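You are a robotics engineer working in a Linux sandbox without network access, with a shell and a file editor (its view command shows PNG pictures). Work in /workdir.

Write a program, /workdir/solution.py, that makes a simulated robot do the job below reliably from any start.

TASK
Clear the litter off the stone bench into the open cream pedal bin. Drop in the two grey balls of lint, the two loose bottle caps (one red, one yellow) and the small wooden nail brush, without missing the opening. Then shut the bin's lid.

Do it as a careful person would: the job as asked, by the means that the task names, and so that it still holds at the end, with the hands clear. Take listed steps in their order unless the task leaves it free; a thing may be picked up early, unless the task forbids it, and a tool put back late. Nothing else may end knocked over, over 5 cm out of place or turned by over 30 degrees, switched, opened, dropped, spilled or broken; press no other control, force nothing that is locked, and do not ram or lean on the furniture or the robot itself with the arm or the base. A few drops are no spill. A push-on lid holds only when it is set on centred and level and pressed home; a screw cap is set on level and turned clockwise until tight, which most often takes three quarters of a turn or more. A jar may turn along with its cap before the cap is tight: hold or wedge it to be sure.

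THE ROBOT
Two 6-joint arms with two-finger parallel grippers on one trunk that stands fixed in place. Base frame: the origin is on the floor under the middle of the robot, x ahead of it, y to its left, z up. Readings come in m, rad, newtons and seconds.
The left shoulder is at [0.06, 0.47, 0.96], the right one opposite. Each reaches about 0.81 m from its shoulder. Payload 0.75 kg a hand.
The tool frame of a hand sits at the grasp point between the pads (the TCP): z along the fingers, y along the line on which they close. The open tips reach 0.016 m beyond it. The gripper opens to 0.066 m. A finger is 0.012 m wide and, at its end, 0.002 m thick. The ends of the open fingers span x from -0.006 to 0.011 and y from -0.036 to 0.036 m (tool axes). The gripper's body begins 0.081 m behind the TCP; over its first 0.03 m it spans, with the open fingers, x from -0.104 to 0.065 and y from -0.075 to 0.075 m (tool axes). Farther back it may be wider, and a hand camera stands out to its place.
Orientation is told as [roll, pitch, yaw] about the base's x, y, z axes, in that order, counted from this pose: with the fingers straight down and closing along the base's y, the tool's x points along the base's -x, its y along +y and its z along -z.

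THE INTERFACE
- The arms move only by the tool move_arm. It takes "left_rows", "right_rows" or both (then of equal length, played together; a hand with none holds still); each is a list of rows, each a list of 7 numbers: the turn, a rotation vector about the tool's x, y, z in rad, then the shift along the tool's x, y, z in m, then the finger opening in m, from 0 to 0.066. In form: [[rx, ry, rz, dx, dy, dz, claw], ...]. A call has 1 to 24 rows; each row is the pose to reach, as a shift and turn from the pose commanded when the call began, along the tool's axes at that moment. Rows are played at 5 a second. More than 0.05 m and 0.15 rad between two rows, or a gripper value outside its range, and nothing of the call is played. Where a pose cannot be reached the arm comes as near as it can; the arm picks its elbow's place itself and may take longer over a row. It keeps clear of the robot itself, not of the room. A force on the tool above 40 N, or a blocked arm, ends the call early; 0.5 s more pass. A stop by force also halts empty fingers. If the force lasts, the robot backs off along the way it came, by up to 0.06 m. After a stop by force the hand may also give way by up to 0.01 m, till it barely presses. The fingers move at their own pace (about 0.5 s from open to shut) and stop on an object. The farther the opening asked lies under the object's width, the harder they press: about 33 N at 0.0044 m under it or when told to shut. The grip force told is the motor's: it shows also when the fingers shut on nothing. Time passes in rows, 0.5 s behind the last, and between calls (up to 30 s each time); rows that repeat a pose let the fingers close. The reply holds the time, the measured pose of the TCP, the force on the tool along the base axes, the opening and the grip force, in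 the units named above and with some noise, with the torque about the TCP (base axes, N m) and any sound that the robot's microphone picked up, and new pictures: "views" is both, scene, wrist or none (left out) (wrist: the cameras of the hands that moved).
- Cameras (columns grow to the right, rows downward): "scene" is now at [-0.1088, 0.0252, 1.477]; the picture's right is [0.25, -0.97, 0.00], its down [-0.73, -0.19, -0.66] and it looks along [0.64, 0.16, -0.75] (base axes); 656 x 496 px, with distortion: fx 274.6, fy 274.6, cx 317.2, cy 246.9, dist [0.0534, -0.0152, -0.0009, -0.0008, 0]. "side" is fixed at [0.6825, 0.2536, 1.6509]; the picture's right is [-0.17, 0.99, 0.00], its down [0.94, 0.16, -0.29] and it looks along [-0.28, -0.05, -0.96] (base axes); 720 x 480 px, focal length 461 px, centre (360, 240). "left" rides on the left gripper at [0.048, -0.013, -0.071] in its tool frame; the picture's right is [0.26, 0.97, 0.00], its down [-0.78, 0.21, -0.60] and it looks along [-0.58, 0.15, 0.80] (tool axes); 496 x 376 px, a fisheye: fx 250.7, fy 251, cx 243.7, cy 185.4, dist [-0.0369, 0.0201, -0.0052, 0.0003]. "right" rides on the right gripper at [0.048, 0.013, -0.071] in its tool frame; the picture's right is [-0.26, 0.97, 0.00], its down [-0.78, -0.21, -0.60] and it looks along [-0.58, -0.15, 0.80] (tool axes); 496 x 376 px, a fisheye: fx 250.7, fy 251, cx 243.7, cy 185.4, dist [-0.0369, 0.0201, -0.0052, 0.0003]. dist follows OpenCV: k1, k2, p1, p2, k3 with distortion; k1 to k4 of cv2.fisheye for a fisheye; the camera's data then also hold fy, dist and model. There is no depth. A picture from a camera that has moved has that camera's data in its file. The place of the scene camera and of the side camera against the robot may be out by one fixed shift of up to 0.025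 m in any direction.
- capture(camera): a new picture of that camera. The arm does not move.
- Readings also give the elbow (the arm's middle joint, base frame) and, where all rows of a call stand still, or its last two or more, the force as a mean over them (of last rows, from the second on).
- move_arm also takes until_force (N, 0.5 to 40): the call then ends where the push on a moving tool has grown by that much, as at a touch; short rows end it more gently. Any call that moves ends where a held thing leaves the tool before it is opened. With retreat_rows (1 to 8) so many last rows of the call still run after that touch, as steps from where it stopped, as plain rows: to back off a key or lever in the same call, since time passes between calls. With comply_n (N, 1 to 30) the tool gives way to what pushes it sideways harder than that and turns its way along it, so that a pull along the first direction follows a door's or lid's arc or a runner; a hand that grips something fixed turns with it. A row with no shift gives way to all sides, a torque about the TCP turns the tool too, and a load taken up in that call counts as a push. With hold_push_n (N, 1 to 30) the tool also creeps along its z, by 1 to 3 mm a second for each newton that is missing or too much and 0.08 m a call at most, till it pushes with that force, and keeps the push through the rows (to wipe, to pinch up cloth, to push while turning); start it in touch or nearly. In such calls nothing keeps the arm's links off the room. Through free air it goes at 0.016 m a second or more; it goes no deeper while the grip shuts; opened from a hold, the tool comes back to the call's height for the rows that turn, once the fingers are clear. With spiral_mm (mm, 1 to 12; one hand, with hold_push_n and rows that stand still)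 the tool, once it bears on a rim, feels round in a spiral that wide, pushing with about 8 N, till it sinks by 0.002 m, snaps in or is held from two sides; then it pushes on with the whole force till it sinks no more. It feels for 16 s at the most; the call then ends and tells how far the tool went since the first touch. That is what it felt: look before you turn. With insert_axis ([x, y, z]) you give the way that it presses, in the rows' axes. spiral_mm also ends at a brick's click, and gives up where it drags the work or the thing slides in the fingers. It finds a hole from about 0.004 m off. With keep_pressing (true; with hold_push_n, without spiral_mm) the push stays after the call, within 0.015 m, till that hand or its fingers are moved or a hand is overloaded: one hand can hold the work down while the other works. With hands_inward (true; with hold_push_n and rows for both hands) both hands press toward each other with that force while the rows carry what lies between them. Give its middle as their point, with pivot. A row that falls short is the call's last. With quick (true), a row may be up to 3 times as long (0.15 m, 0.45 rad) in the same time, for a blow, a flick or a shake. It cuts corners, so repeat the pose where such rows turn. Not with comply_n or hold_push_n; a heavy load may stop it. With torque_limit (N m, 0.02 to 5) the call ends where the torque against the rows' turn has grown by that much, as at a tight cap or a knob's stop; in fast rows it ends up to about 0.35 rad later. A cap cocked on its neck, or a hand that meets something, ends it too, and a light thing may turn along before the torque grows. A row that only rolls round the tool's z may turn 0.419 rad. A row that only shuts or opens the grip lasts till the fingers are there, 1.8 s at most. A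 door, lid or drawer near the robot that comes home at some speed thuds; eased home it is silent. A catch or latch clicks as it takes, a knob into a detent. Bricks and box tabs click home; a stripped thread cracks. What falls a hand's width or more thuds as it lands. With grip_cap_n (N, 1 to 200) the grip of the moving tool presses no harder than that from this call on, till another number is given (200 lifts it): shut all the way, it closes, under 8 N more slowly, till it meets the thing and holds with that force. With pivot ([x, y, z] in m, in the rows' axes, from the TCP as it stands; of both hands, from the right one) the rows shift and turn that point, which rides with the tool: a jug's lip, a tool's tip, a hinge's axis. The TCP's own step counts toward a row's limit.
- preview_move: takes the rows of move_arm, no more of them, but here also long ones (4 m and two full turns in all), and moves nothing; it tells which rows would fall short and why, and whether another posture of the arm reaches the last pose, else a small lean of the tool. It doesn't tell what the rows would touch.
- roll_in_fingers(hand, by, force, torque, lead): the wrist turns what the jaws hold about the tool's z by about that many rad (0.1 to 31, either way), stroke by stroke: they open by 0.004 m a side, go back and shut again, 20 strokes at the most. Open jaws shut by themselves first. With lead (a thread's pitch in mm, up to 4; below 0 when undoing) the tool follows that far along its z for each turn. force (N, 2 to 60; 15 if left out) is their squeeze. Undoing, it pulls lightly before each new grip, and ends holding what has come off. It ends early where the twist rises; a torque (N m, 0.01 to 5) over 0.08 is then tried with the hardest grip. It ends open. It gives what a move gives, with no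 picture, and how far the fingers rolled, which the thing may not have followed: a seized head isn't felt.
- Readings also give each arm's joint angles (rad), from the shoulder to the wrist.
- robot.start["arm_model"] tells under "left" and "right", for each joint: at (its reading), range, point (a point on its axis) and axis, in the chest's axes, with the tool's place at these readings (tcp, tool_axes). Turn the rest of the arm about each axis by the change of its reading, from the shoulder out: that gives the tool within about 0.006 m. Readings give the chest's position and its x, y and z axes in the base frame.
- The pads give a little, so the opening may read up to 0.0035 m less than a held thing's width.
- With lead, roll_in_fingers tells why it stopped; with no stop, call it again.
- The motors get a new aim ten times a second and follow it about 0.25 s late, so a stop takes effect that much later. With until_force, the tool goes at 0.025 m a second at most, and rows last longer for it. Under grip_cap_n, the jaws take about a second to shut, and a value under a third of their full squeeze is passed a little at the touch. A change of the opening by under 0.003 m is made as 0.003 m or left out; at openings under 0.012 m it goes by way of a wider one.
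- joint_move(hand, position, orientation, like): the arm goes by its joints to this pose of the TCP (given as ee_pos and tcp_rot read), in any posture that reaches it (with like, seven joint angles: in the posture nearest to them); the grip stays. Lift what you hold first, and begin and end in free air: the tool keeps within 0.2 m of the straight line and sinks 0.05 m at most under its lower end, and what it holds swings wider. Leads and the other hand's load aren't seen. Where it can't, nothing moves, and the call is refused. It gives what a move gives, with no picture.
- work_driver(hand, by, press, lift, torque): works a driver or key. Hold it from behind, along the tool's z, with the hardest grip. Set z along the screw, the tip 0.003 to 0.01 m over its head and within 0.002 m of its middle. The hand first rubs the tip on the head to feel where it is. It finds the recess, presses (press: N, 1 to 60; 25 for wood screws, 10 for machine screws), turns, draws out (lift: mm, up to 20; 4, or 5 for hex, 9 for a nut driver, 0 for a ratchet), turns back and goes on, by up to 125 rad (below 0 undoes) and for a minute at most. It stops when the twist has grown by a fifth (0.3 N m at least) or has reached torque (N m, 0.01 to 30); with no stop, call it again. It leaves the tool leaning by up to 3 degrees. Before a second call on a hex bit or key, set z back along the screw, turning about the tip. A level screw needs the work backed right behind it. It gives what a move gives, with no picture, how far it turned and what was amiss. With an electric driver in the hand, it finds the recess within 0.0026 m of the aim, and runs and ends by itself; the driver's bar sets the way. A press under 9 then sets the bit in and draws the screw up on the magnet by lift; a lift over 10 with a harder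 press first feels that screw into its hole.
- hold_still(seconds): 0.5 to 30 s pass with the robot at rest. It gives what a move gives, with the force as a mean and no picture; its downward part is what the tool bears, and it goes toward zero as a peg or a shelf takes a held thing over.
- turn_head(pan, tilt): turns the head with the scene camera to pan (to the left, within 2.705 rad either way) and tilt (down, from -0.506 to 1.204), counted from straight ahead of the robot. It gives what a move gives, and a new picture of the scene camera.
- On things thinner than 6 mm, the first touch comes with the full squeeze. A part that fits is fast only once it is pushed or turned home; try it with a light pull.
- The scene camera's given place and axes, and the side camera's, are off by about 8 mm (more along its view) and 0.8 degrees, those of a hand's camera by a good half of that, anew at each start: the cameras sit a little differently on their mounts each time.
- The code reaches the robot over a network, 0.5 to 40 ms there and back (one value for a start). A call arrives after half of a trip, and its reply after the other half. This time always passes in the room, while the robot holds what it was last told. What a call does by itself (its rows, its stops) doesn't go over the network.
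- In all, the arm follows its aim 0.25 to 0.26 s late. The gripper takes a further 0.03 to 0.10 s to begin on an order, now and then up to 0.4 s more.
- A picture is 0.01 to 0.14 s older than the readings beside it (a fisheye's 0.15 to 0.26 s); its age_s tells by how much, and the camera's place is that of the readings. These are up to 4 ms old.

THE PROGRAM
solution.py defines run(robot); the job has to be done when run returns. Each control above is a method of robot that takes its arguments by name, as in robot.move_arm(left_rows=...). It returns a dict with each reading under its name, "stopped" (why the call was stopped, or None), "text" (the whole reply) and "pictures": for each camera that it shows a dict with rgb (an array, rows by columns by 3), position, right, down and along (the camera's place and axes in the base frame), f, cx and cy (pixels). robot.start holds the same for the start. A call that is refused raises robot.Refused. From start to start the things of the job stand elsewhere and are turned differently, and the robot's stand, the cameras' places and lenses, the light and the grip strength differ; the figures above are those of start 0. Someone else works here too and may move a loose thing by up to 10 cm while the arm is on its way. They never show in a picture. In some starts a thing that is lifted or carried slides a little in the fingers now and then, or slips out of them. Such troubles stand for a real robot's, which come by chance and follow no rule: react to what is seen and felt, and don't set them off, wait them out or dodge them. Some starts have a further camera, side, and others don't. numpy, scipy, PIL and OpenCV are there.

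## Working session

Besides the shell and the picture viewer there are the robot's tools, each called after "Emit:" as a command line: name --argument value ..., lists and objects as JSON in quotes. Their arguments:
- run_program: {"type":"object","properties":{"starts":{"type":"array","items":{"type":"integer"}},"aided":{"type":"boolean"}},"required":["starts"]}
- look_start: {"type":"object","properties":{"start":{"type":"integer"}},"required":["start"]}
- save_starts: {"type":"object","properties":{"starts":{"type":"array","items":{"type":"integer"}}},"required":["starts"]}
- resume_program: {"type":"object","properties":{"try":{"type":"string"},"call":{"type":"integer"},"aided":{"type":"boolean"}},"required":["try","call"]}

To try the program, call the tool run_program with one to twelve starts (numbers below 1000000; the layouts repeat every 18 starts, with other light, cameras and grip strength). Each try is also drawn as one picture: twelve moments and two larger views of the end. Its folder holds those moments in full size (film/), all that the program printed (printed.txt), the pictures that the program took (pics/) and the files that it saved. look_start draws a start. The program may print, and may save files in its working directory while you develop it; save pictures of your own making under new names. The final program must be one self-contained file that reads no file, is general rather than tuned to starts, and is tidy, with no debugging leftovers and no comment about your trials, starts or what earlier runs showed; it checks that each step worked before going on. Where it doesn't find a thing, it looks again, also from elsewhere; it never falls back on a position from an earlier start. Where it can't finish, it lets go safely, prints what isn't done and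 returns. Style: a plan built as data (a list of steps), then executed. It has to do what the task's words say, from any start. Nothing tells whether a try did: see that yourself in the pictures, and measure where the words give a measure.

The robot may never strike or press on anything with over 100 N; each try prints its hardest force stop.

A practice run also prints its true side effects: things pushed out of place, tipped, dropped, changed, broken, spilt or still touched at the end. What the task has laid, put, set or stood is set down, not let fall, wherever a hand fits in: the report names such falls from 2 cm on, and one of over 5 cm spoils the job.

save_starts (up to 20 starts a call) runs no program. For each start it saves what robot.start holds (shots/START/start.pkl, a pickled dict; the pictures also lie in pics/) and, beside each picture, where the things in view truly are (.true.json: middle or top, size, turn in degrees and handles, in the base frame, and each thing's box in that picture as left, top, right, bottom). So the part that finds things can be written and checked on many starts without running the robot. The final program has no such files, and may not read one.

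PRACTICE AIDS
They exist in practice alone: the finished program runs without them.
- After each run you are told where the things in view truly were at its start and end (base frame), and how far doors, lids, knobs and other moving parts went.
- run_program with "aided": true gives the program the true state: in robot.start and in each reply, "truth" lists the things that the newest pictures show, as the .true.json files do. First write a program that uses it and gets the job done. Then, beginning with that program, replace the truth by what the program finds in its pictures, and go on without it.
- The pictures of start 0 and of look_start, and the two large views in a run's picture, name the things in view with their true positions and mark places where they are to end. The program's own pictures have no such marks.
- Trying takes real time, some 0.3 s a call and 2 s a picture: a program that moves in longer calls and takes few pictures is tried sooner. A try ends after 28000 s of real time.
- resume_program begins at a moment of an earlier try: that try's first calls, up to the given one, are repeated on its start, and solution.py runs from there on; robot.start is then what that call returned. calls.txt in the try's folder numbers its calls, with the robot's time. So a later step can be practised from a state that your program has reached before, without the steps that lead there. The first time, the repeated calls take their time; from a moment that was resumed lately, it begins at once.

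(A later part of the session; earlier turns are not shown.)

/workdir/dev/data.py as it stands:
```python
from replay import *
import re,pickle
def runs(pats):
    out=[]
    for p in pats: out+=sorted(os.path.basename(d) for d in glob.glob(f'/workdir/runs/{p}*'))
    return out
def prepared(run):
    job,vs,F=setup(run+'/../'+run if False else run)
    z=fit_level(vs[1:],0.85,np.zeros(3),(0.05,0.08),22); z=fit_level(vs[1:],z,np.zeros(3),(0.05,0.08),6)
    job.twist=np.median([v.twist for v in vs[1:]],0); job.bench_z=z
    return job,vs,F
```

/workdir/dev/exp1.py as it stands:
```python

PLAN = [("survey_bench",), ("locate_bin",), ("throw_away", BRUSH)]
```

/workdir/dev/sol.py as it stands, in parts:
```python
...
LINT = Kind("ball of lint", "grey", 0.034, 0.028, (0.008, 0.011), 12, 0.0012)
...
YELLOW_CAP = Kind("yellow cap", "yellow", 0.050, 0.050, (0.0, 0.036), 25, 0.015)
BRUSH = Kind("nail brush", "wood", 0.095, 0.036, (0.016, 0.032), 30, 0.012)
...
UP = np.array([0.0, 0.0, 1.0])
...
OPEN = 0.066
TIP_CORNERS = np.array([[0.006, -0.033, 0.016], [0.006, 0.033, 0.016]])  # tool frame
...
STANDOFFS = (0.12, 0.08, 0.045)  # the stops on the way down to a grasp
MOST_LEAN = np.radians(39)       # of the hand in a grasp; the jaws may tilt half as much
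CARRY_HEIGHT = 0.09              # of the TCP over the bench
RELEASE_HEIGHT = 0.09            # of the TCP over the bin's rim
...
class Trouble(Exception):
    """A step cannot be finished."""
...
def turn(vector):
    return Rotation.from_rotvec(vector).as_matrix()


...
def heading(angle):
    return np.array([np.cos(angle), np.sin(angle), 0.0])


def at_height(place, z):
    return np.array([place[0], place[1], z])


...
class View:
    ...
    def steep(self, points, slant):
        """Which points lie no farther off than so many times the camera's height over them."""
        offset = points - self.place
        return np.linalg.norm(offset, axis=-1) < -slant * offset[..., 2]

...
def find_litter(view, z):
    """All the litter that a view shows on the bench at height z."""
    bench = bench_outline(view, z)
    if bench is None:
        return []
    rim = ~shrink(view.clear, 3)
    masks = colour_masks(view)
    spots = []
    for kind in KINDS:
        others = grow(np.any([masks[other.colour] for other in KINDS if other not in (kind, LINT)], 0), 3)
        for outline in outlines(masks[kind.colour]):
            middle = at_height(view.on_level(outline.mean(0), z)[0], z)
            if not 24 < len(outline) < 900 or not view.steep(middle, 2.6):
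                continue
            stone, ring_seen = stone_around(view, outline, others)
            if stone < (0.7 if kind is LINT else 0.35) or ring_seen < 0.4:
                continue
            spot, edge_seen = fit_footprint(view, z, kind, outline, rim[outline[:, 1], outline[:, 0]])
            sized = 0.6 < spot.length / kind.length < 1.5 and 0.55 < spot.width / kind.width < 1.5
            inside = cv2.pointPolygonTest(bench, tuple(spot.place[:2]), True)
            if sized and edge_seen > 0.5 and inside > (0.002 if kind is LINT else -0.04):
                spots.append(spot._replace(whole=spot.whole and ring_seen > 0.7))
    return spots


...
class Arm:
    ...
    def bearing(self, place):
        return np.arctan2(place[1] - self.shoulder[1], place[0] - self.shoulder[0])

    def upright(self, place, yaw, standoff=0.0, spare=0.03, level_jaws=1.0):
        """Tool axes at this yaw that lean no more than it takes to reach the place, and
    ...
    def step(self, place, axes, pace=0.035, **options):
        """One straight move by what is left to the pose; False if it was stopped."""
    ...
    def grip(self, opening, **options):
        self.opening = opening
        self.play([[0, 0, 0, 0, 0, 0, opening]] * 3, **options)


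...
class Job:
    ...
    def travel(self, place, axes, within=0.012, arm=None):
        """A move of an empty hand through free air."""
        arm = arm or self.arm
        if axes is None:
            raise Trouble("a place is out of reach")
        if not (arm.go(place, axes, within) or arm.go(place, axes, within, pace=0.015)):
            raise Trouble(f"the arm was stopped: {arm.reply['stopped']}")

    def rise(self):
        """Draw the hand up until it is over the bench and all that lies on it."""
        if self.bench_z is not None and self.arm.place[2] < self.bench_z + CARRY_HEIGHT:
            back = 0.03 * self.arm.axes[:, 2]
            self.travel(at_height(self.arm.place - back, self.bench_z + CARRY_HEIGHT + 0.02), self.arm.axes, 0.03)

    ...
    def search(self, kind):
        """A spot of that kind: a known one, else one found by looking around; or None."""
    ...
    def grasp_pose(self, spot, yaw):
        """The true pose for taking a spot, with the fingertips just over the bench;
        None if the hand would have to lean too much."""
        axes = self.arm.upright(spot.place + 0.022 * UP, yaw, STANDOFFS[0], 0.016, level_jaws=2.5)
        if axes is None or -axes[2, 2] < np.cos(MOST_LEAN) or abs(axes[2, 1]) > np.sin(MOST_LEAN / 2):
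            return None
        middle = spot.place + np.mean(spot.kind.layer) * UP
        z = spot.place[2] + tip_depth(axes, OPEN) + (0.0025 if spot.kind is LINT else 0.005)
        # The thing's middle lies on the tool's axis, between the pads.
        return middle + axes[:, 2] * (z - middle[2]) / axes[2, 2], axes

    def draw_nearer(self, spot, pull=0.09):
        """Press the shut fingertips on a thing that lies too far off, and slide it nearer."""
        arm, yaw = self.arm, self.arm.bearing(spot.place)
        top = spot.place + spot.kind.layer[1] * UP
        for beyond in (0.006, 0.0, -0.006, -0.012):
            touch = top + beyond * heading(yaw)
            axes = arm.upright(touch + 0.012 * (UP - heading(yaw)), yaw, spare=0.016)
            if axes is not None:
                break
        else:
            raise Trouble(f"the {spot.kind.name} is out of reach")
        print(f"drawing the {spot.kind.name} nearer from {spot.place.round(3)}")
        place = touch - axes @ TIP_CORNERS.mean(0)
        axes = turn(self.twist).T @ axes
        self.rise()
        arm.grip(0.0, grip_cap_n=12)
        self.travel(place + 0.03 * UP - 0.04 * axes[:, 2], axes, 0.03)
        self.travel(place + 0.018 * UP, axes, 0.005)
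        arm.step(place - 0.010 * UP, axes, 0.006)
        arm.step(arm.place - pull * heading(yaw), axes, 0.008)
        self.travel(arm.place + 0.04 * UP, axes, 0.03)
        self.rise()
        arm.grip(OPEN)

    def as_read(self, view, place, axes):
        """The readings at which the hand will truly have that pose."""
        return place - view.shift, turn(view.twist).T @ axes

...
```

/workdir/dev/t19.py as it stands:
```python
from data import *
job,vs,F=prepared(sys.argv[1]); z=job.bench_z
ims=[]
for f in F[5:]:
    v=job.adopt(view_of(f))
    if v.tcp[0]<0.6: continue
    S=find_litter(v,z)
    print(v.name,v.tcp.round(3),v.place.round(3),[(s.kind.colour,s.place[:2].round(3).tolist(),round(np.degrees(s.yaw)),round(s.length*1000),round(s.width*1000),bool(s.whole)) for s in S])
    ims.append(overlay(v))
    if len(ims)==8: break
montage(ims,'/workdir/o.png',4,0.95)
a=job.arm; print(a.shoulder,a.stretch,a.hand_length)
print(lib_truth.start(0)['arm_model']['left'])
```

```bash
cd /workdir && awk '/drawing the/{f=1} f' runs/012_start109/log.txt | cut -c1-200 | grep -v capture | head -50
```

```text
## drawing the nail brush nearer from [0.786 0.535 0.849]
190.9 move l n=2 d=[4.0, 0.0, -54.0] c=0.066 {} p=[0.4418, 0.1923, 0.9405] rot=[0.017, 0.173, -0.005] F=[-5.9, 1.4, -5.8] w=0.0657 g=0.0 stop=None 
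195.8 move l n=3 d=[0, 0, 0] c=0.000 {'grip_cap_n': 12} p=[0.4429, 0.1924, 0.944] rot=[0.017, 0.171, -0.002] F=[5.0, -4.0, 0.0] w=0.0 g=0.1 stop=None 
199.1 move l n=14 d=[-307.0, 341.0, -59.0] c=0.000 {} p=[0.7562, 0.5295, 0.9587] rot=[-0.051, -0.761, 0.171] F=[-23.1, -2.4, -2.6] w=0.0 g=0.0 stop=None 
200.0 move l n=2 d=[9.0, 3.0, 52.0] c=0.000 {} p=[0.7892, 0.5353, 0.9172] rot=[-0.037, -0.784, 0.171] F=[-30.0, -1.7, -1.8] w=0.0 g=0.0 stop=None 
201.8 move l n=6 d=[24.0, 1.0, 19.0] c=0.000 {} p=[0.7899, 0.5362, 0.9026] rot=[-0.023, -0.808, 0.152] F=[16.5, 1.2, 11.2] w=0.0 g=0.0 stop=None 
204.7 move l n=12 d=[62.0, 4.0, -65.0] c=0.000 {} p=[0.6942, 0.5266, 0.8695] rot=[-0.015, -0.709, 0.143] F=[22.1, -0.1, -3.7] w=0.0 g=0.0 stop=None 
205.6 move l n=2 d=[-26.0, -0.0, -30.0] c=0.000 {} p=[0.6934, 0.5268, 0.9069] rot=[-0.026, -0.763, 0.152] F=[19.0, -0.5, -4.4] w=0.0 g=0.1 stop=None 
206.5 move l n=2 d=[-21.0, -1.0, -52.0] c=0.000 {} p=[0.6729, 0.5275, 0.9602] rot=[-0.024, -0.773, 0.163] F=[20.4, 1.9, -2.2] w=0.0 g=0.1 stop=None 
208.1 move l n=3 d=[0, 0, 0] c=0.066 {} p=[0.6713, 0.526, 0.9589] rot=[-0.026, -0.768, 0.155] F=[14.7, 1.5, -3.8] w=0.0658 g=0.1 stop=None 
210.6 move l n=10 d=[163.0, -64.0, -296.0] c=0.066 {} p=[0.3626, 0.4171, 1.0632] rot=[0.009, -0.028, 0.005] F=[13.0, -1.0, 2.9] w=0.0658 g=0.1 stop=None 
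211.8 hold l  {'seconds': 0.7} p=[0.3612, 0.4168, 1.0633] rot=[0.009, -0.025, 0.005] F=[12.6, -0.3, 2.5] w=0.0658 g=0.0 stop=None 
## drawing the nail brush nearer from [0.757 0.523 0.849]
217.0 move l n=3 d=[0, 0, 0] c=0.000 {'grip_cap_n': 12} p=[0.3596, 0.4153, 1.0634] rot=[0.009, -0.023, 0.003] F=[7.7, 0.0, -0.6] w=0.0 g=0.0 stop=None 
219.9 move l n=12 d=[-374.0, 104.0, 112.0] c=0.000 {} p=[0.7301, 0.5228, 0.97] rot=[-0.024, -0.602, 0.135] F=[-26.2, -2.8, -4.8] w=0.0 g=0.1 stop=None 
220.9 move l n=2 d=[8.0, -2.0, 61.0] c=0.000 {} p=[0.7618, 0.5251, 0.9176] rot=[-0.024, -0.602, 0.136] F=[-23.8, -2.4, -1.8] w=0.0 g=0.1 stop=None 
222.6 move l n=6 d=[20.0, -0.0, 23.0] c=0.000 {} p=[0.7639, 0.5271, 0.9052] rot=[-0.023, -0.635, 0.147] F=[21.4, 2.5, 14.4] w=0.0 g=0.1 stop=None 
225.5 move l n=12 d=[72.0, 5.0, -53.0] c=0.000 {} p=[0.6698, 0.516, 0.8699] rot=[-0.017, -0.53, 0.133] F=[22.3, 2.9, -3.6] w=0.0 g=0.1 stop=None 
226.4 move l n=2 d=[-20.0, -1.0, -35.0] c=0.000 {} p=[0.6669, 0.5152, 0.9081] rot=[-0.026, -0.592, 0.138] F=[21.9, 0.7, -2.4] w=0.0 g=0.2 stop=None 
227.4 move l n=2 d=[-14.0, -1.0, -52.0] c=0.000 {} p=[0.6491, 0.5143, 0.9625] rot=[-0.028, -0.604, 0.139] F=[18.5, 1.4, -2.3] w=0.0 g=0.0 stop=None 
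228.9 move l n=3 d=[0, 0, 0] c=0.066 {} p=[0.6476, 0.5146, 0.9618] rot=[-0.023, -0.595, 0.138] F=[10.2, 1.3, -4.0] w=0.0658 g=0.0 stop=None 
231.4 move l n=10 d=[192.0, -60.0, -247.0] c=0.066 {} p=[0.3648, 0.4233, 1.0631] rot=[0.009, -0.033, -0.002] F=[12.6, -1.2, 3.8] w=0.0658 g=0.1 stop=None 
232.6 hold l  {'seconds': 0.7} p=[0.3631, 0.4231, 1.063] rot=[0.009, -0.028, -0.001] F=[10.4, -2.2, 1.6] w=0.0658 g=0.2 stop=None 
## drawing the nail brush nearer from [0.736 0.525 0.849]
237.7 move l n=3 d=[0, 0, 0] c=0.000 {'grip_cap_n': 12} p=[0.3617, 0.4227, 1.0626] rot=[0.009, -0.023, -0.004] F=[8.8, -0.6, -0.3] w=0.0 g=0.1 stop=None 
240.6 move l n=12 d=[-356.0, 101.0, 109.0] c=0.000 {} p=[0.7155, 0.5201, 0.9723] rot=[-0.026, -0.494, 0.139] F=[-27.7, -3.2, -5.6] w=0.0 g=0.0 stop=None 
241.5 move l n=2 d=[5.0, 3.0, 61.0] c=0.000 {} p=[0.7403, 0.5252, 0.9149] rot=[-0.028, -0.494, 0.145] F=[-26.5, -2.6, -2.4] w=0.0 g=0.0 stop=None 
243.0 move l n=5 d=[13.0, 1.0, 23.0] c=0.000 {} p=[0.7452, 0.5276, 0.8982] rot=[-0.019, -0.516, 0.14] F=[20.9, 2.6, 13.2] w=0.0 g=0.1 stop=None 
245.9 move l n=12 d=[78.0, 4.0, -44.0] c=0.000 {} p=[0.6534, 0.5185, 0.8694] rot=[-0.017, -0.438, 0.138] F=[22.6, 1.5, -2.8] w=0.0 g=0.0 stop=None 
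247.1 move l n=2 d=[-17.0, -1.0, -36.0] c=0.000 {} p=[0.6518, 0.5185, 0.9093] rot=[-0.019, -0.492, 0.138] F=[22.1, 1.3, -2.1] w=0.0 g=0.1 stop=None 
248.0 move l n=2 d=[-11.0, -0.0, -50.0] c=0.000 {} p=[0.6366, 0.5175, 0.9587] rot=[-0.017, -0.498, 0.138] F=[10.7, 1.2, -4.6] w=0.0 g=0.1 stop=None 
249.5 move l n=3 d=[0, 0, 0] c=0.066 {} p=[0.6363, 0.5174, 0.9596] rot=[-0.021, -0.495, 0.141] F=[15.1, 1.3, -3.3] w=0.066 g=0.1 stop=None 
251.9 move l n=9 d=[205.0, -62.0, -224.0] c=0.066 {} p=[0.3617, 0.4199, 1.0663] rot=[0.01, -0.03, 0.0] F=[12.4, -0.8, 3.7] w=0.066 g=0.1 stop=None 
253.2 hold l  {'seconds': 0.7} p=[0.3608, 0.4198, 1.0662] rot=[0.011, -0.026, -0.004] F=[10.1, -0.9, 1.4] w=0.066 g=0.0 stop=None 
255.8 move l n=10 d=[-302.0, 147.0, 77.0] c=0.066 {} p=[0.6576, 0.5626, 1.0044] rot=[0.349, -0.581, -1.073] F=[-18.9, -6.5, -4.5] w=0.066 g=0.0 stop=None 
256.5 move l n=1 d=[11.0, 2.0, 30.0] c=0.066 {} p=[0.6712, 0.5658, 0.9754] rot=[0.34, -0.581, -1.082] F=[-19.0, -6.6, -2.6] w=0.066 g=0.1 stop=None 
257.7 hold l  {'seconds': 0.7} p=[0.6722, 0.5661, 0.9745] rot=[0.342, -0.583, -1.084] F=[-16.4, -6.0, -0.7] w=0.066 g=0.1 stop=None 
## drawing the nail brush nearer from [0.749 0.539 0.849]
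262.9 move l n=3 d=[0, 0, 0] c=0.000 {'grip_cap_n': 12} p=[0.6734, 0.567, 0.9742] rot=[0.342, -0.583, -1.08] F=[-19.8, -6.2, -4.2] w=0.0 g=0.0 stop=None 
265.4 move l n=10 d=[-38.0, 21.0, 50.0] c=0.000 {} p=[0.7325, 0.538, 0.9624] rot=[-0.019, -0.567, 0.157] F=[-29.3, -2.4, -5.6] w=0.0 g=0.0 stop=None 
266.4 move l n=2 d=[9.0, -1.0, 50.0] c=0.000 {} p=[0.7521, 0.5362, 0.9156] rot=[-0.018, -0.555, 0.157] F=[-24.2, -1.7, -1.9] w=0.0 g=0.1 stop=None 
267.9 move l n=5 d=[14.0, 3.0, 24.0] c=0.000 {} p=[0.7558, 0.5363, 0.9031] rot=[-0.019, -0.591, 0.155] F=[20.9, 0.7, 13.8] w=0.0 g=0.0 stop=None 
270.8 move l n=12 d=[75.0, 4.0, -50.0] c=0.000 {} p=[0.6613, 0.53, 0.8695] rot=[-0.021, -0.503, 0.16] F=[23.0, 3.4, -4.2] w=0.0 g=0.0 stop=None 
271.7 move l n=2 d=[-19.0, -1.0, -35.0] c=0.000 {} p=[0.6597, 0.5309, 0.9072] rot=[-0.019, -0.562, 0.161] F=[22.1, 3.0, -1.8] w=0.0 g=0.0 stop=None 
272.7 move l n=2 d=[-14.0, -0.0, -52.0] c=0.000 {} p=[0.6465, 0.5299, 0.9594] rot=[-0.019, -0.572, 0.162] F=[19.6, 3.2, -0.1] w=0.0 g=0.0 stop=None 
274.2 move l n=3 d=[0, 0, 0] c=0.066 {} p=[0.6448, 0.5291, 0.9584] rot=[-0.021, -0.564, 0.164] F=[8.0, 1.5, -4.7] w=0.066 g=0.1 stop=None 
276.7 move l n=10 d=[198.0, -66.0, -244.0] c=0.066 {} p=[0.3591, 0.4217, 1.0696] rot=[0.01, -0.03, -0.002] F=[13.1, -1.4, 4.6] w=0.066 g=0.1 stop=None 
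277.9 hold l  {'seconds': 0.7} p=[0.3575, 0.4209, 1.0696] rot=[0.01, -0.028, -0.002] F=[12.2, -0.9, 3.3] w=0.066 g=0.1 stop=None 
280.5 move l n=10 d=[-306.0, 144.0, 81.0] c=0.066 {} p=[0.6601, 0.5614, 1.0015] rot=[0.307, -0.579, -1.028] F=[-19.7, -6.8, -4.4] w=0.066 g=0.1 stop=None 
281.3 move l n=1 d=[10.0, 2.0, 26.0] c=0.066 {} p=[0.6717, 0.5642, 0.9747] rot=[0.307, -0.578, -1.042] F=[-19.2, -5.0, -2.3] w=0.066 g=0.1 stop=None 
```

View /workdir/runs/012_start109/film.png

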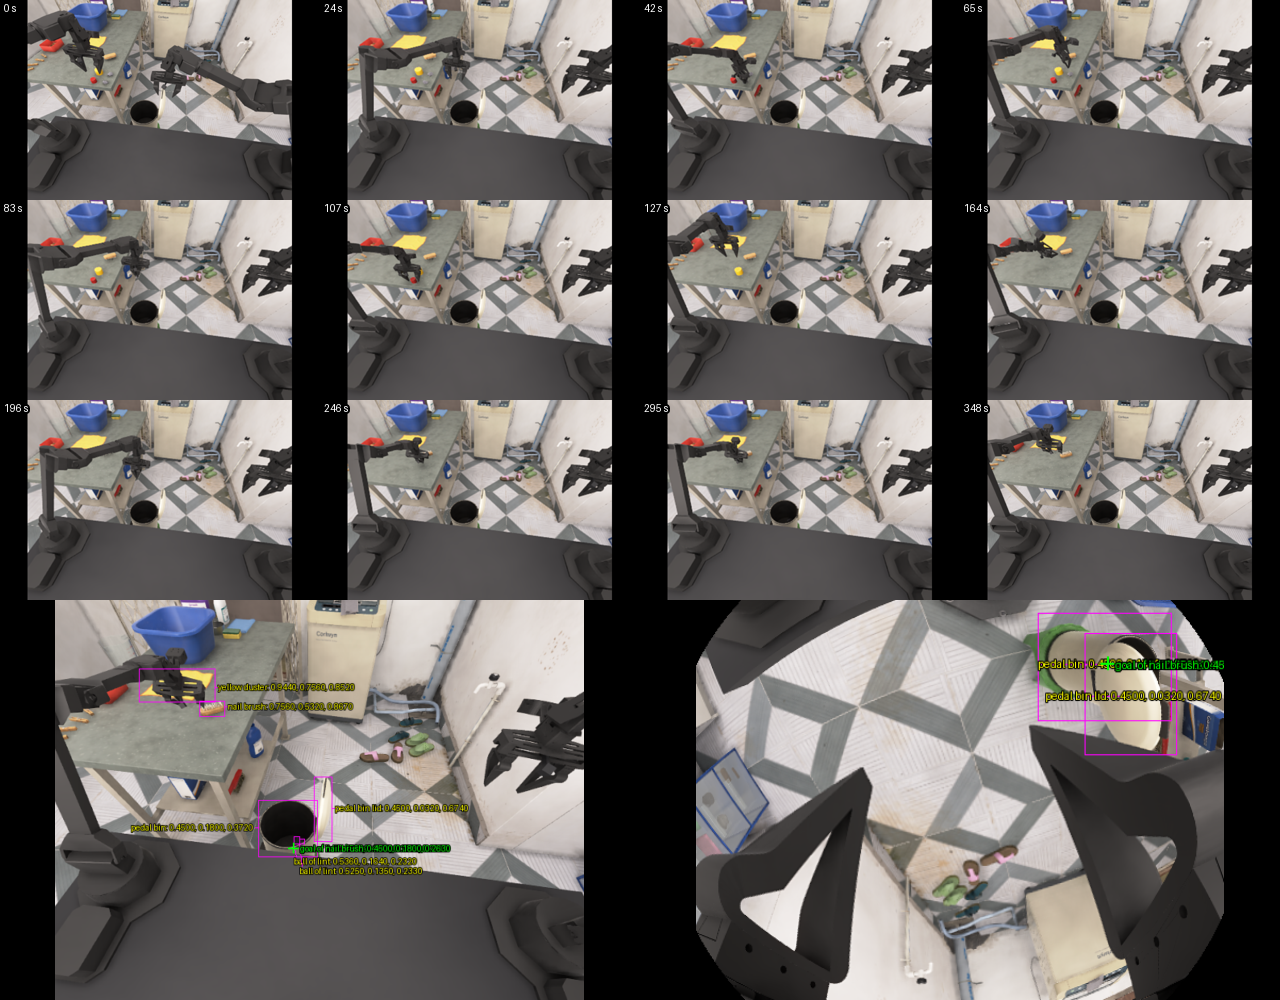

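```bash
cd /workdir/dev && python - <<'EOF'
s=open('sol.py').read()
old=s[s.index('    def draw_nearer(self'):s.index('    def as_read(self')]
new='''    def draw_nearer(self, spot):
        """Hook the fingers behind a thing that lies too far off to be taken, and slide it nearer."""
        arm, yaw = self.arm, self.arm.bearing(spot.place)
        outward, slant = heading(yaw), spot.yaw - yaw
        far_side = (spot.length * abs(np.cos(slant)) + spot.width * abs(np.sin(slant))) / 2
        for beyond in np.arange(far_side + 0.02, 0.0, -0.004):
            tips = spot.place + beyond * outward + 0.6 * spot.kind.layer[1] * UP
            axes = arm.upright(tips + 0.012 * (UP - outward), yaw, spare=0.014)
            if axes is not None:
                break
        else:
            raise Trouble(f"the {spot.kind.name} is out of reach")
        print(f"drawing the {spot.kind.name} nearer from {spot.place.round(3)}")
        place, axes = tips - axes @ TIP_CORNERS.mean(0), turn(self.twist).T @ axes
        self.rise()
        arm.grip(0.02)
        self.travel(place + 0.04 * UP - 0.04 * axes[:, 2], axes, 0.03)
        self.travel(place + 0.03 * UP, axes, 0.008)
        for pull in (0.0, 0.02, 0.05, 0.09, 0.13):
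            if not arm.step(place - pull * outward, axes, 0.01):
                break
        self.travel(arm.place + 0.04 * UP + 0.01 * outward, axes, 0.03)
        self.rise()
        arm.grip(OPEN)

'''
s=s.replace(old,new)
s=s.replace('''        if axes is None or -axes[2, 2] < np.cos(MOST_LEAN) or abs(axes[2, 1]) > np.sin(MOST_LEAN / 2):
            return None
''','''        if axes is None or np.arccos(-axes[2, 2]) + np.arcsin(abs(axes[2, 1])) / 2 > MOST_LEAN:
            return None
''')
s=s.replace('''MOST_LEAN = np.radians(39)       # of the hand in a grasp; the jaws may tilt half as much
''','''MOST_LEAN = np.radians(46)       # of the hand in a grasp; the jaws' tilt counts half again
''')
s=s.replace("view.steep(middle, 2.6)","view.steep(middle, 3.4)")
open('sol.py','w').write(s)
EOF
cd /workdir && cat dev/sol.py dev/exp1.py dev/tail.py > solution.py && python -c "import solution"
```

```text
(no output)
```

Emit:
resume_program --try "010_start109" --call 150

```text
start 109: the program ran to its end; ended at 248 s after 71 calls; force stops 0; side effects: none; picture: runs/013_start109/film.png
truly, at the start (base frame, m): ball of lint middle [0.448, 0.421, 0.858]; pedal bin middle [0.45, 0.18, 0.372], turned 180.0 degrees; ball of lint middle [0.53, 0.417, 0.859]; lid middle [0.45, 0.5, 0.864], turned -90.0 degrees; lid middle [0.54, 0.5, 0.868], turned -90.0 degrees; nail brush middle [0.724, 0.484, 0.867], turned 127.0 degrees; pedal bin lid middle [0.45, 0.032, 0.674], turned to 94.0 degrees (shut 0.0, open 94.0)
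truly, at the end (base frame, m): ball of lint middle [0.536, 0.164, 0.232]; pedal bin middle [0.45, 0.18, 0.372], turned 180.0 degrees; ball of lint middle [0.525, 0.135, 0.233]; lid middle [0.498, 0.196, 0.242], turned -97.0 degrees; nail brush middle [0.405, 0.104, 0.241], turned -25.0 degrees; pedal bin lid middle [0.45, 0.032, 0.674], turned to 94.0 degrees (shut 0.0, open 94.0)
truly, parts that move: pedal bin lid turns from 0 (shut) to 94 (open) degrees: 94 at the start, 94 to 94 on the way, 94 at the end; pedal turns from 0 (shut) to 6 (open) degrees: -0 at the start, -0 to -0 on the way, -0 at the end
bench at height 0.849 with: nail brush
bin's rim at [0.448 0.18  0.541], radius 0.116, hinge towards 273 degrees, lid at 106
drawing the nail brush nearer from [0.785 0.535 0.849]
nail brush at [0.657 0.524 0.85 ], reached within [0.3 0.3 1.6] mm
DBG dark 0.9893617
DBG dark 0.99632716
the nail brush is in the bin
all done
```

```bash
cd /workdir && awk '/drawing the/{f=1} f' runs/013_start109/log.txt | cut -c1-200 | grep -v capture | head -34; cd dev; python t19.py 013_start109 | head -8
```

```text
## drawing the nail brush nearer from [0.785 0.535 0.849]
190.5 move l n=2 d=[3.0, 0.0, -53.0] c=0.066 {} p=[0.4441, 0.1907, 0.9431] rot=[0.017, 0.164, -0.005] F=[-7.4, 4.6, -6.3] w=0.0657 g=0.0 stop=None 
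192.8 move l n=3 d=[0, 0, 0] c=0.020 {} p=[0.4451, 0.1913, 0.9453] rot=[0.014, 0.164, -0.003] F=[0.3, 0.1, -2.1] w=0.0196 g=0.1 stop=None 
196.3 move l n=14 d=[-336.0, 345.0, -46.0] c=0.020 {} p=[0.7847, 0.5319, 0.9413] rot=[-0.075, -1.042, 0.206] F=[-22.5, -2.0, 1.9] w=0.0196 g=0.1 stop=None 
197.2 move l n=2 d=[8.0, 3.0, 46.0] c=0.020 {} p=[0.8234, 0.5376, 0.9147] rot=[-0.037, -1.059, 0.168] F=[-29.9, -2.1, 1.3] w=0.0196 g=0.0 stop=None 
198.5 move l n=4 d=[31.0, 2.0, 14.0] c=0.020 {} p=[0.8244, 0.541, 0.8949] rot=[-0.059, -1.086, 0.191] F=[25.4, 1.1, 8.1] w=0.0196 g=0.0 stop=None 
199.6 move l n=3 d=[23.0, -0.0, -15.0] c=0.020 {} p=[0.804, 0.5383, 0.8952] rot=[-0.063, -1.075, 0.189] F=[26.4, 0.5, 11.5] w=0.0196 g=0.0 stop=None 
201.0 move l n=4 d=[28.0, 1.0, -23.0] c=0.020 {} p=[0.773, 0.5357, 0.895] rot=[-0.042, -1.07, 0.18] F=[17.8, -4.7, 11.5] w=0.0196 g=0.0 stop=None 
203.1 move l n=5 d=[33.0, 1.0, -31.0] c=0.020 {} p=[0.7339, 0.531, 0.8925] rot=[-0.047, -1.058, 0.187] F=[8.1, 4.3, 7.6] w=0.0198 g=0.5 stop=None 
204.6 move l n=5 d=[31.0, 3.0, -32.0] c=0.020 {} p=[0.6942, 0.5291, 0.8914] rot=[-0.035, -1.093, 0.166] F=[27.4, 3.1, 21.2] w=0.0196 g=0.1 stop=None 
205.8 move l n=2 d=[-40.0, -1.0, -10.0] c=0.020 {} p=[0.6928, 0.5273, 0.8921] rot=[0.0, -1.0, 0.126] F=[-1.8, -0.3, 9.3] w=0.0196 g=0.1 stop=None 
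206.8 move l n=2 d=[-39.0, 1.0, -11.0] c=0.020 {} p=[0.6961, 0.5277, 0.8969] rot=[0.01, -0.995, 0.108] F=[-4.8, -2.7, 3.0] w=0.0196 g=0.1 stop=None 
207.8 move l n=2 d=[-33.0, 2.0, -12.0] c=0.020 {} p=[0.7064, 0.5299, 0.9137] rot=[-0.029, -1.017, 0.164] F=[2.3, 1.7, -4.2] w=0.0196 g=0.1 stop=None 
208.7 move l n=2 d=[-25.0, -0.0, -45.0] c=0.020 {} p=[0.6843, 0.5284, 0.9673] rot=[-0.028, -1.026, 0.159] F=[15.7, -0.8, -5.8] w=0.0196 g=0.0 stop=None 
210.3 move l n=3 d=[0, 0, 0] c=0.066 {} p=[0.6832, 0.5288, 0.9667] rot=[-0.042, -1.019, 0.171] F=[12.3, 0.7, -6.3] w=0.066 g=0.1 stop=None 
213.0 move l n=11 d=[97.0, -66.0, -333.0] c=0.066 {} p=[0.3587, 0.4173, 1.0645] rot=[0.009, -0.023, 0.007] F=[7.2, 0.2, -2.8] w=0.066 g=0.1 stop=None 
214.2 hold l  {'seconds': 0.7} p=[0.3576, 0.4172, 1.0649] rot=[0.009, -0.021, 0.005] F=[6.9, 0.1, -2.8] w=0.066 g=0.0 stop=None 
216.6 move l n=9 d=[-272.0, 125.0, 59.0] c=0.066 {} p=[0.6287, 0.5462, 1.0204] rot=[0.031, -0.272, -0.843] F=[-24.4, -5.9, -9.3] w=0.066 g=0.1 stop=None 
217.3 move l n=1 d=[3.0, -1.0, 32.0] c=0.066 {} p=[0.6333, 0.543, 0.981] rot=[0.012, -0.258, -0.848] F=[17.7, 4.5, 4.2] w=0.066 g=0.0 stop=None 
218.1 move l n=1 d=[-2.0, -1.0, -7.0] c=0.066 {} p=[0.6332, 0.5415, 0.9745] rot=[0.012, -0.248, -0.848] F=[33.2, 7.6, 5.3] w=0.066 g=0.1 stop=None 
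218.8 move l n=1 d=[-2.0, -0.0, -14.0] c=0.066 {} p=[0.6323, 0.541, 0.9863] rot=[0.028, -0.258, -0.845] F=[31.4, 6.8, 5.4] w=0.066 g=0.0 stop=None 
220.0 hold l  {'seconds': 0.7} p=[0.632, 0.5408, 0.9879] rot=[0.03, -0.26, -0.845] F=[18.0, 4.3, 0.4] w=0.066 g=0.1 stop=None 
221.1 move l n=2 d=[2.0, 5.0, 40.0] c=0.066 {} p=[0.6411, 0.5369, 0.9626] rot=[0.05, -0.307, -0.888] F=[14.8, 2.0, 5.1] w=0.066 g=0.0 stop=None 
221.8 move l n=1 d=[5.0, 1.0, 13.0] c=0.066 {} p=[0.6426, 0.5379, 0.9579] rot=[0.044, -0.303, -0.887] F=[-25.8, -6.7, -6.5] w=0.066 g=0.0 stop=None 
222.6 move l n=1 d=[3.0, -1.0, 8.0] c=0.066 {} p=[0.6424, 0.5385, 0.9521] rot=[0.037, -0.3, -0.887] F=[-6.5, -2.0, 1.4] w=0.066 g=0.0 stop=None 
223.8 hold l  {'seconds': 0.7} p=[0.6423, 0.5388, 0.9515] rot=[0.037, -0.298, -0.887] F=[-7.4, -2.7, 1.1] w=0.066 g=0.1 stop=None 
224.9 move l n=2 d=[-0.0, -2.0, 35.0] c=0.066 {} p=[0.6493, 0.5319, 0.9175] rot=[0.05, -0.271, -0.878] F=[2.6, 1.1, 4.7] w=0.066 g=0.0 stop=None 
226.1 hold l  {'seconds': 0.7} p=[0.6492, 0.5321, 0.9158] rot=[0.05, -0.269, -0.878] F=[2.1, 0.7, 4.8] w=0.066 g=0.0 stop=None 
228.3 move l n=6 d=[-0.0, -1.0, 43.0] c=0.066 {} p=[0.6576, 0.5248, 0.8769] rot=[0.059, -0.264, -0.88] F=[2.5, 0.9, 5.5] w=0.066 g=0.0 stop=None 
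229.5 hold l  {'seconds': 0.7} p=[0.6576, 0.5243, 0.8764] rot=[0.059, -0.264, -0.88] F=[3.0, 1.6, 5.0] w=0.066 g=0.0 stop=None 
## nail brush at [0.657 0.524 0.85 ], reached within [0.3 0.3 1.6] mm
230.9 move l n=3 d=[0, 0, 0] c=0.000 {'grip_cap_n': 30} p=[0.6573, 0.5243, 0.8751] rot=[0.056, -0.262, -0.874] F=[-24.9, -2.6, 0.2] w=0.0345 g=32.7 stop=None 
232.0 move l n=3 d=[-14.0, 3.0, -72.0] c=0.000 {} p=[0.6506, 0.524, 0.9183] rot=[0.014, -0.239, -0.878] F=[2.1, -0.4, -7.8] w=0.0343 g=33.0 stop=None 
232.9 move l n=2 d=[-6.0, 5.0, -30.0] c=0.000 {} p=[0.6526, 0.5273, 0.948] rot=[0.057, -0.263, -0.883] F=[2.7, -0.2, -8.2] w=0.0345 g=33.2 stop=None 
224 [0.632 0.541 0.988] [0.581 0.582 1.05 ] [('wood', [0.657, 0.522], -54, 96, 36, True)]
230 [0.643 0.538 0.951] [0.592 0.584 1.011] [('wood', [0.657, 0.522], -53, 96, 36, True)]
233 [0.65  0.532 0.916] [0.599 0.575 0.977] [('wood', [0.658, 0.522], -53, 97, 36, True)]
236 [0.658 0.524 0.876] [0.607 0.566 0.937] [('wood', [0.659, 0.522], -53, 100, 36, True)]
[0.0601 0.4701 0.9599] 0.6057613278720906 0.1997097143355826
{'at': [0.318, -0.12811, 0.0, 1.77064, -0.00087, 1.50936, 0.31556], 'range': [[-3.05433, 3.05433], [-1.81514, 1.22173], [0.0, 0.0], [0.03491, 3.10669], [-3.05433, 3.05433], [-1.8326, 2.19911], [-3.05433, 3.05433]], 'point': [[0.06, 0.47, -0.048], [0.06, 0.47, 0.0], [0.06, 0.47, 0.0], [0.0797, 0.4635, 0.3051], [0.2692, 0.4012, 0.2908], [0.3639, 0.37, 0.2836], [0.3629, 0.3704, 0.1789]], 'axis': [[0.0, 0.0, -1.0], [0.3126, 0.9499, 0.0], [0.0, 0.0, 0.0], [0.3126, 0.9499, 0.0], [-0.9474, 0.3118, 0.0718], [0.3127, 0.9499, 0.001], [0.0095, -0.0041, 0.9999]], 'slides': [False, False, False, False, False, False, False], 'tcp': [0.3621, 0.3708, 0.0839], 'tool_axes': [[-1.0, 0.0016, 0.0087], [0.0016, 1.0, 0.0041], [-0.0087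, 0.0041, -1.0]]}
```

```bash
cd /workdir/dev && python - <<'EOF'
s=open('sol.py').read()
s=s.replace('''        outward, slant = heading(yaw), spot.yaw - yaw
        far_side = (spot.length * abs(np.cos(slant)) + spot.width * abs(np.sin(slant))) / 2
''','''        outward = heading(yaw)
        far_side = (spot.width + (spot.length - spot.width) * np.cos(spot.yaw - yaw) ** 2) / 2
''')
s=s.replace('''        for pull in (0.0, 0.02, 0.05, 0.09, 0.13):
            if not arm.step(place - pull * outward, axes, 0.01):
                break
''','''        arm.step(place, axes, 0.01)
        for pull in (0.02, 0.06, 0.12):
            if not arm.step(at_height(place - pull * outward, max(place[2], arm.place[2])), axes, 0.01):
                break
''')
open('sol.py','w').write(s)
EOF
cat > exp2.py <<'EOF'

def _push_out(self):
    arm = self.arm
    spot = self.search(BRUSH)
    yaw = arm.bearing(spot.place)
    out = heading(yaw)
    near = (spot.length * abs(np.cos(spot.yaw - yaw)) + spot.width * abs(np.sin(spot.yaw - yaw))) / 2
    contact = (spot.width + (spot.length - spot.width) * np.cos(spot.yaw - yaw) ** 2) / 2
    end = spot.place + (0.095 - contact) * out + 0.012 * UP
    axes = arm.upright(end + 0.012 * (UP - out), yaw, spare=0.03)
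    start = spot.place - (near + 0.012) * out + 0.012 * UP - axes @ TIP_CORNERS.mean(0)
    end = end - axes @ TIP_CORNERS.mean(0)
    axes = turn(self.twist).T @ axes
    self.rise()
    arm.grip(0.02)
    self.travel(start + 0.06 * UP, axes, 0.01)
    self.travel(start, axes, 0.005)
    arm.step((start + end) / 2, axes, 0.008)
    arm.step(end, axes, 0.008)
    self.travel(arm.place - 0.03 * out + 0.02 * UP, axes, 0.03)
    self.rise()
    arm.grip(OPEN)
    self.spots = []
    print("pushed", [(s.place.round(3), round(np.degrees(s.yaw))) for s in [self.search(BRUSH)]])


Job.push_out = _push_out
PLAN = [("park_right_hand",), ("survey_bench",), ("locate_bin",), ("throw_away", LINT), ("throw_away", LINT), ("throw_away", YELLOW_CAP), ("push_out",), ("throw_away", BRUSH)]
EOF
cd /workdir && cat dev/sol.py dev/exp2.py dev/tail.py > solution.py && python -c "import solution"
```

```text
(no output)
```

Emit:
run_program --starts '[14,16,13,0,1,4]' --aided true

```text
start 14: the program ran to its end; ended at 222 s after 183 calls; force stops 0; side effects: none; picture: runs/014_start14/film.png
truly, at the start (base frame, m): ball of lint middle [0.448, 0.421, 0.858]; pedal bin middle [0.45, 0.18, 0.372], turned 180.0 degrees; ball of lint middle [0.53, 0.417, 0.859]; lid middle [0.45, 0.5, 0.864], turned -90.0 degrees; lid middle [0.54, 0.5, 0.868], turned -90.0 degrees; nail brush middle [0.721, 0.467, 0.867], turned -106.0 degrees; pedal bin lid middle [0.45, 0.032, 0.674], turned to 94.0 degrees (shut 0.0, open 94.0)
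truly, at the end (base frame, m): ball of lint middle [0.523, 0.227, 0.232]; pedal bin middle [0.45, 0.18, 0.372], turned 180.0 degrees; ball of lint middle [0.38, 0.112, 0.232]; lid middle [0.45, 0.5, 0.864], turned -90.0 degrees; lid middle [0.447, 0.263, 0.242], turned 35.0 degrees; nail brush middle [0.465, 0.185, 0.242], turned 84.0 degrees; pedal bin lid middle [0.45, 0.032, 0.674], turned to 94.0 degrees (shut 0.0, open 94.0)
truly, parts that move: pedal bin lid turns from 0 (shut) to 94 (open) degrees: 94 at the start, 94 to 94 on the way, 94 at the end; pedal turns from 0 (shut) to 6 (open) degrees: -0 at the start, -0 to -0 on the way, -0 at the end
bench at height 0.852 with: ball of lint, red cap, nail brush, ball of lint, yellow cap
bin's rim at [0.457 0.18  0.524], radius 0.120, hinge towards 267 degrees, lid at 102
ball of lint at [0.45  0.42  0.852], reached within [ 0.6 -0.1 -0.4] mm
DBG dark 1.0
DBG dark 1.0
the ball of lint is in the bin
ball of lint at [0.533 0.418 0.853], reached within [1.1 0.5 0.8] mm
DBG dark 1.0
DBG dark 1.0
the ball of lint is in the bin
yellow cap at [0.541 0.499 0.852], reached within [-1.  -2.5 -2.8] mm
DBG dark 0.7169785
DBG dark 0.9420033
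the yellow cap is in the bin
pushed [(array([0.82 , 0.467, 0.852]), 88)]
drawing the nail brush nearer from [0.82  0.467 0.852]
drawing the nail brush nearer from [0.786 0.466 0.852]
nail brush at [0.683 0.464 0.853], reached within [-0.7  1.7  1.6] mm
DBG dark 0.52458763
DBG dark 0.900476
the nail brush is in the bin
all done

start 16: the program ran to its end; ended at 149 s after 127 calls; force stops 2, the hardest at 45 N; side effects: none; picture: runs/014_start16/film.png
truly, at the start (base frame, m): ball of lint middle [0.448, 0.421, 0.858]; pedal bin middle [0.45, 0.18, 0.372], turned 180.0 degrees; ball of lint middle [0.53, 0.417, 0.859]; lid middle [0.45, 0.5, 0.864], turned -90.0 degrees; lid middle [0.54, 0.5, 0.868], turned -90.0 degrees; nail brush middle [0.695, 0.578, 0.867], turned -6.0 degrees; pedal bin lid middle [0.45, 0.032, 0.674], turned to 94.0 degrees (shut 0.0, open 94.0)
truly, at the end (base frame, m): ball of lint middle [0.502, 0.211, 0.232]; pedal bin middle [0.45, 0.18, 0.372], turned 180.0 degrees; ball of lint middle [0.506, 0.109, 0.233]; lid middle [0.45, 0.5, 0.864], turned -90.0 degrees; lid middle [0.443, 0.179, 0.242], turned -90.0 degrees; nail brush middle [0.65, 0.566, 0.867], turned -6.0 degrees; pedal bin lid middle [0.45, 0.032, 0.674], turned to 94.0 degrees (shut 0.0, open 94.0)
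truly, parts that move: pedal bin lid turns from 0 (shut) to 94 (open) degrees: 94 at the start, 94 to 94 on the way, 94 at the end; pedal turns from 0 (shut) to 6 (open) degrees: -0 at the start, -0 to -0 on the way, -0 at the end
bench at height 0.846 with: ball of lint, red cap, ball of lint, yellow cap, nail brush
bin's rim at [0.446 0.16  0.532], radius 0.118, hinge towards 276 degrees, lid at 98
ball of lint at [0.452 0.416 0.848], reached within [ 0.6 -0.3  0.4] mm
DBG dark 1.0
DBG dark 0.99727494
the ball of lint is in the bin
ball of lint at [0.534 0.414 0.848], reached within [-0.4 -0.5 -0.6] mm
DBG dark 0.99207133
DBG dark 1.0
the ball of lint is in the bin
yellow cap at [0.543 0.501 0.848], reached within [ 0.2  1.3 -0.3] mm
DBG dark 0.7116664
DBG dark 0.9594989
the yellow cap is in the bin
cannot push out: the arm was stopped: stopped in row 3 (left hand): the force on the tool passed its limit at 43 N (the readings are from after the stop); the commanded pose is now the measured one
not done: push out; throw away the nail brush

start 13: the program ran to its end; ended at 224 s after 182 calls; force stops 0; side effects: none; picture: runs/014_start13/film.png
truly, at the start (base frame, m): ball of lint middle [0.448, 0.421, 0.858]; pedal bin middle [0.45, 0.18, 0.372], turned 180.0 degrees; ball of lint middle [0.53, 0.417, 0.859]; lid middle [0.45, 0.5, 0.864], turned -90.0 degrees; lid middle [0.54, 0.5, 0.868], turned -90.0 degrees; nail brush middle [0.735, 0.492, 0.867], turned 118.0 degrees; pedal bin lid middle [0.45, 0.032, 0.674], turned to 94.0 degrees (shut 0.0, open 94.0)
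truly, at the end (base frame, m): ball of lint middle [0.355, 0.132, 0.233]; pedal bin middle [0.45, 0.18, 0.372], turned 180.0 degrees; ball of lint middle [0.446, 0.275, 0.232]; lid middle [0.45, 0.5, 0.864], turned -90.0 degrees; lid middle [0.44, 0.181, 0.242], turned -86.0 degrees; nail brush middle [0.498, 0.218, 0.241], turned 107.0 degrees; pedal bin lid middle [0.45, 0.032, 0.674], turned to 94.0 degrees (shut 0.0, open 94.0)
truly, parts that move: pedal bin lid turns from 0 (shut) to 94 (open) degrees: 94 at the start, 94 to 94 on the way, 94 at the end; pedal turns from 0 (shut) to 6 (open) degrees: -0 at the start, -0 to -0 on the way, -0 at the end
bench at height 0.848 with: ball of lint, red cap, ball of lint, yellow cap, nail brush
bin's rim at [0.442 0.168 0.565], radius 0.110, hinge towards 276 degrees, lid at 102
ball of lint at [0.451 0.418 0.849], reached within [-0.9 -0.8 -0.2] mm
DBG dark 1.0
DBG dark 1.0
the ball of lint is in the bin
ball of lint at [0.533 0.415 0.849], reached within [ 0.6 -1.1  0.6] mm
DBG dark 1.0
DBG dark 1.0
the ball of lint is in the bin
yellow cap at [0.542 0.501 0.85 ], reached within [-0.2  0.4 -0.1] mm
DBG dark 0.6878275
DBG dark 0.9442231
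the yellow cap is in the bin
pushed [(array([0.82 , 0.513, 0.848]), -52)]
drawing the nail brush nearer from [0.82  0.513 0.848]
drawing the nail brush nearer from [0.79  0.5   0.848]
nail brush at [0.69  0.495 0.851], reached within [-0.7 -0.  -1.3] mm
DBG dark 0.8710734
DBG dark 0.9150044
the nail brush is in the bin
all done

start 0: the program ran to its end; ended at 204 s after 174 calls; force stops 0; side effects: none; picture: runs/014_start0/film.png
truly, at the start (base frame, m): ball of lint middle [0.448, 0.421, 0.858]; pedal bin middle [0.45, 0.18, 0.372], turned 180.0 degrees; ball of lint middle [0.53, 0.417, 0.859]; lid middle [0.45, 0.5, 0.864], turned -90.0 degrees; lid middle [0.54, 0.5, 0.868], turned -90.0 degrees; nail brush middle [0.7, 0.445, 0.867], turned 17.0 degrees; pedal bin lid middle [0.45, 0.032, 0.674], turned to 94.0 degrees (shut 0.0, open 94.0)
truly, at the end (base frame, m): ball of lint middle [0.378, 0.132, 0.237]; pedal bin middle [0.45, 0.18, 0.372], turned 180.0 degrees; ball of lint middle [0.465, 0.278, 0.233]; lid middle [0.45, 0.5, 0.864], turned -90.0 degrees; lid middle [0.431, 0.184, 0.242], turned -89.0 degrees; nail brush middle [0.42, 0.186, 0.277], turned 24.0 degrees; pedal bin lid middle [0.45, 0.032, 0.674], turned to 94.0 degrees (shut 0.0, open 94.0)
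truly, parts that move: pedal bin lid turns from 0 (shut) to 94 (open) degrees: 94 at the start, 94 to 94 on the way, 94 at the end; pedal turns from 0 (shut) to 6 (open) degrees: -0 at the start, -0 to -0 on the way, -0 at the end
bench at height 0.846 with: ball of lint, red cap, nail brush, ball of lint, yellow cap
bin's rim at [0.436 0.178 0.553], radius 0.112, hinge towards 276 degrees, lid at 102
ball of lint at [0.451 0.417 0.848], reached within [ 0.7 -1.1  0.1] mm
DBG dark 1.0
DBG dark 1.0
the ball of lint is in the bin
ball of lint at [0.533 0.414 0.848], reached within [-1.3  0.1  0.6] mm
DBG dark 1.0
DBG dark 0.9955556
the ball of lint is in the bin
solution.py:788: RuntimeWarning: invalid value encountered in arccos
  if axes is None or np.arccos(-axes[2, 2]) + np.arcsin(abs(axes[2, 1])) / 2 > MOST_LEAN:
yellow cap at [0.543 0.5   0.849], reached within [1.  1.1 0.2] mm
DBG dark 0.96577704
DBG dark 0.9908257
the yellow cap is in the bin
pushed [(array([0.788, 0.447, 0.846]), 40)]
drawing the nail brush nearer from [0.788 0.447 0.846]
nail brush at [0.671 0.456 0.848], reached within [-1.  -0.6 -0.8] mm
DBG dark 1.0
DBG dark 1.0
the nail brush is in the bin
all done

start 1: the program ran to its end; ended at 195 s after 164 calls; force stops 0; side effects: none; picture: runs/014_start1/film.png
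truly, at the start (base frame, m): ball of lint middle [0.448, 0.421, 0.858]; pedal bin middle [0.45, 0.18, 0.372], turned 180.0 degrees; ball of lint middle [0.53, 0.417, 0.859]; lid middle [0.45, 0.5, 0.864], turned -90.0 degrees; lid middle [0.54, 0.5, 0.868], turned -90.0 degrees; nail brush middle [0.724, 0.484, 0.867], turned 127.0 degrees; pedal bin lid middle [0.45, 0.032, 0.674], turned to 94.0 degrees (shut 0.0, open 94.0)
truly, at the end (base frame, m): ball of lint middle [0.416, 0.08, 0.241]; pedal bin middle [0.45, 0.18, 0.372], turned 180.0 degrees; ball of lint middle [0.484, 0.122, 0.233]; lid middle [0.45, 0.5, 0.864], turned -90.0 degrees; lid middle [0.51, 0.198, 0.242], turned -130.0 degrees; nail brush middle [0.439, 0.172, 0.241], turned 120.0 degrees; pedal bin lid middle [0.45, 0.032, 0.674], turned to 94.0 degrees (shut 0.0, open 94.0)
truly, parts that move: pedal bin lid turns from 0 (shut) to 94 (open) degrees: 94 at the start, 94 to 94 on the way, 94 at the end; pedal turns from 0 (shut) to 6 (open) degrees: -0 at the start, -0 to -0 on the way, -0 at the end
bench at height 0.850 with: ball of lint, red cap, ball of lint, yellow cap, nail brush
bin's rim at [0.448 0.182 0.544], radius 0.115, hinge towards 273 degrees, lid at 110
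ball of lint at [0.45  0.418 0.85 ], reached within [ 0.1 -0.7 -0.5] mm
DBG dark 1.0
DBG dark 1.0
the ball of lint is in the bin
ball of lint at [0.531 0.415 0.851], reached within [ 0.4 -0.8 -0.7] mm
DBG dark 1.0
DBG dark 1.0
the ball of lint is in the bin
yellow cap at [0.54  0.5   0.851], reached within [-0.3  0.8  1. ] mm
DBG dark 0.87513775
DBG dark 0.9926801
the yellow cap is in the bin
pushed [(array([0.801, 0.51 , 0.85 ]), -53)]
drawing the nail brush nearer from [0.801 0.51  0.85 ]
nail brush at [0.684 0.5   0.852], reached within [1.3 0.7 0.6] mm
DBG dark 1.0
DBG dark 1.0
the nail brush is in the bin
all done

start 4: the program ran to its end; ended at 191 s after 160 calls; force stops 0; side effects: none; picture: runs/014_start4/film.png
truly, at the start (base frame, m): ball of lint middle [0.448, 0.421, 0.858]; pedal bin middle [0.45, 0.18, 0.372], turned 180.0 degrees; ball of lint middle [0.53, 0.417, 0.859]; lid middle [0.45, 0.5, 0.864], turned -90.0 degrees; lid middle [0.54, 0.5, 0.868], turned -90.0 degrees; nail brush middle [0.657, 0.432, 0.867], turned -104.0 degrees; pedal bin lid middle [0.45, 0.032, 0.674], turned to 94.0 degrees (shut 0.0, open 94.0)
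truly, at the end (base frame, m): ball of lint middle [0.393, 0.265, 0.238]; pedal bin middle [0.45, 0.18, 0.372], turned 180.0 degrees; ball of lint middle [0.51, 0.106, 0.232]; lid middle [0.45, 0.5, 0.864], turned -90.0 degrees; lid middle [0.373, 0.184, 0.249], turned -117.0 degrees; nail brush middle [0.476, 0.122, 0.242], turned 58.0 degrees; pedal bin lid middle [0.45, 0.032, 0.674], turned to 94.0 degrees (shut 0.0, open 94.0)
truly, parts that move: pedal bin lid turns from 0 (shut) to 94 (open) degrees: 94 at the start, 94 to 94 on the way, 94 at the end; pedal turns from 0 (shut) to 6 (open) degrees: -0 at the start, -0 to -0 on the way, -0 at the end
bench at height 0.850 with: ball of lint, red cap, nail brush, ball of lint, yellow cap
bin's rim at [0.453 0.176 0.538], radius 0.117, hinge towards 270 degrees, lid at 98
ball of lint at [0.451 0.419 0.851], reached within [0.5 0.5 0.3] mm
DBG dark 1.0
DBG dark 0.9974154
the ball of lint is in the bin
ball of lint at [0.533 0.415 0.851], reached within [ 0.5 -0.5 -1. ] mm
DBG dark 1.0
DBG dark 1.0
the ball of lint is in the bin
yellow cap at [0.541 0.5   0.851], reached within [-1.5  0.7  0.1] mm
DBG dark 0.81746364
DBG dark 0.911032
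the yellow cap is in the bin
pushed [(array([0.754, 0.427, 0.85 ]), 78)]
drawing the nail brush nearer from [0.754 0.427 0.85 ]
nail brush at [0.638 0.427 0.851], reached within [-0.5  0.2 -0.3] mm
DBG dark 0.760822
DBG dark 0.9677419
the nail brush is in the bin
all done
```

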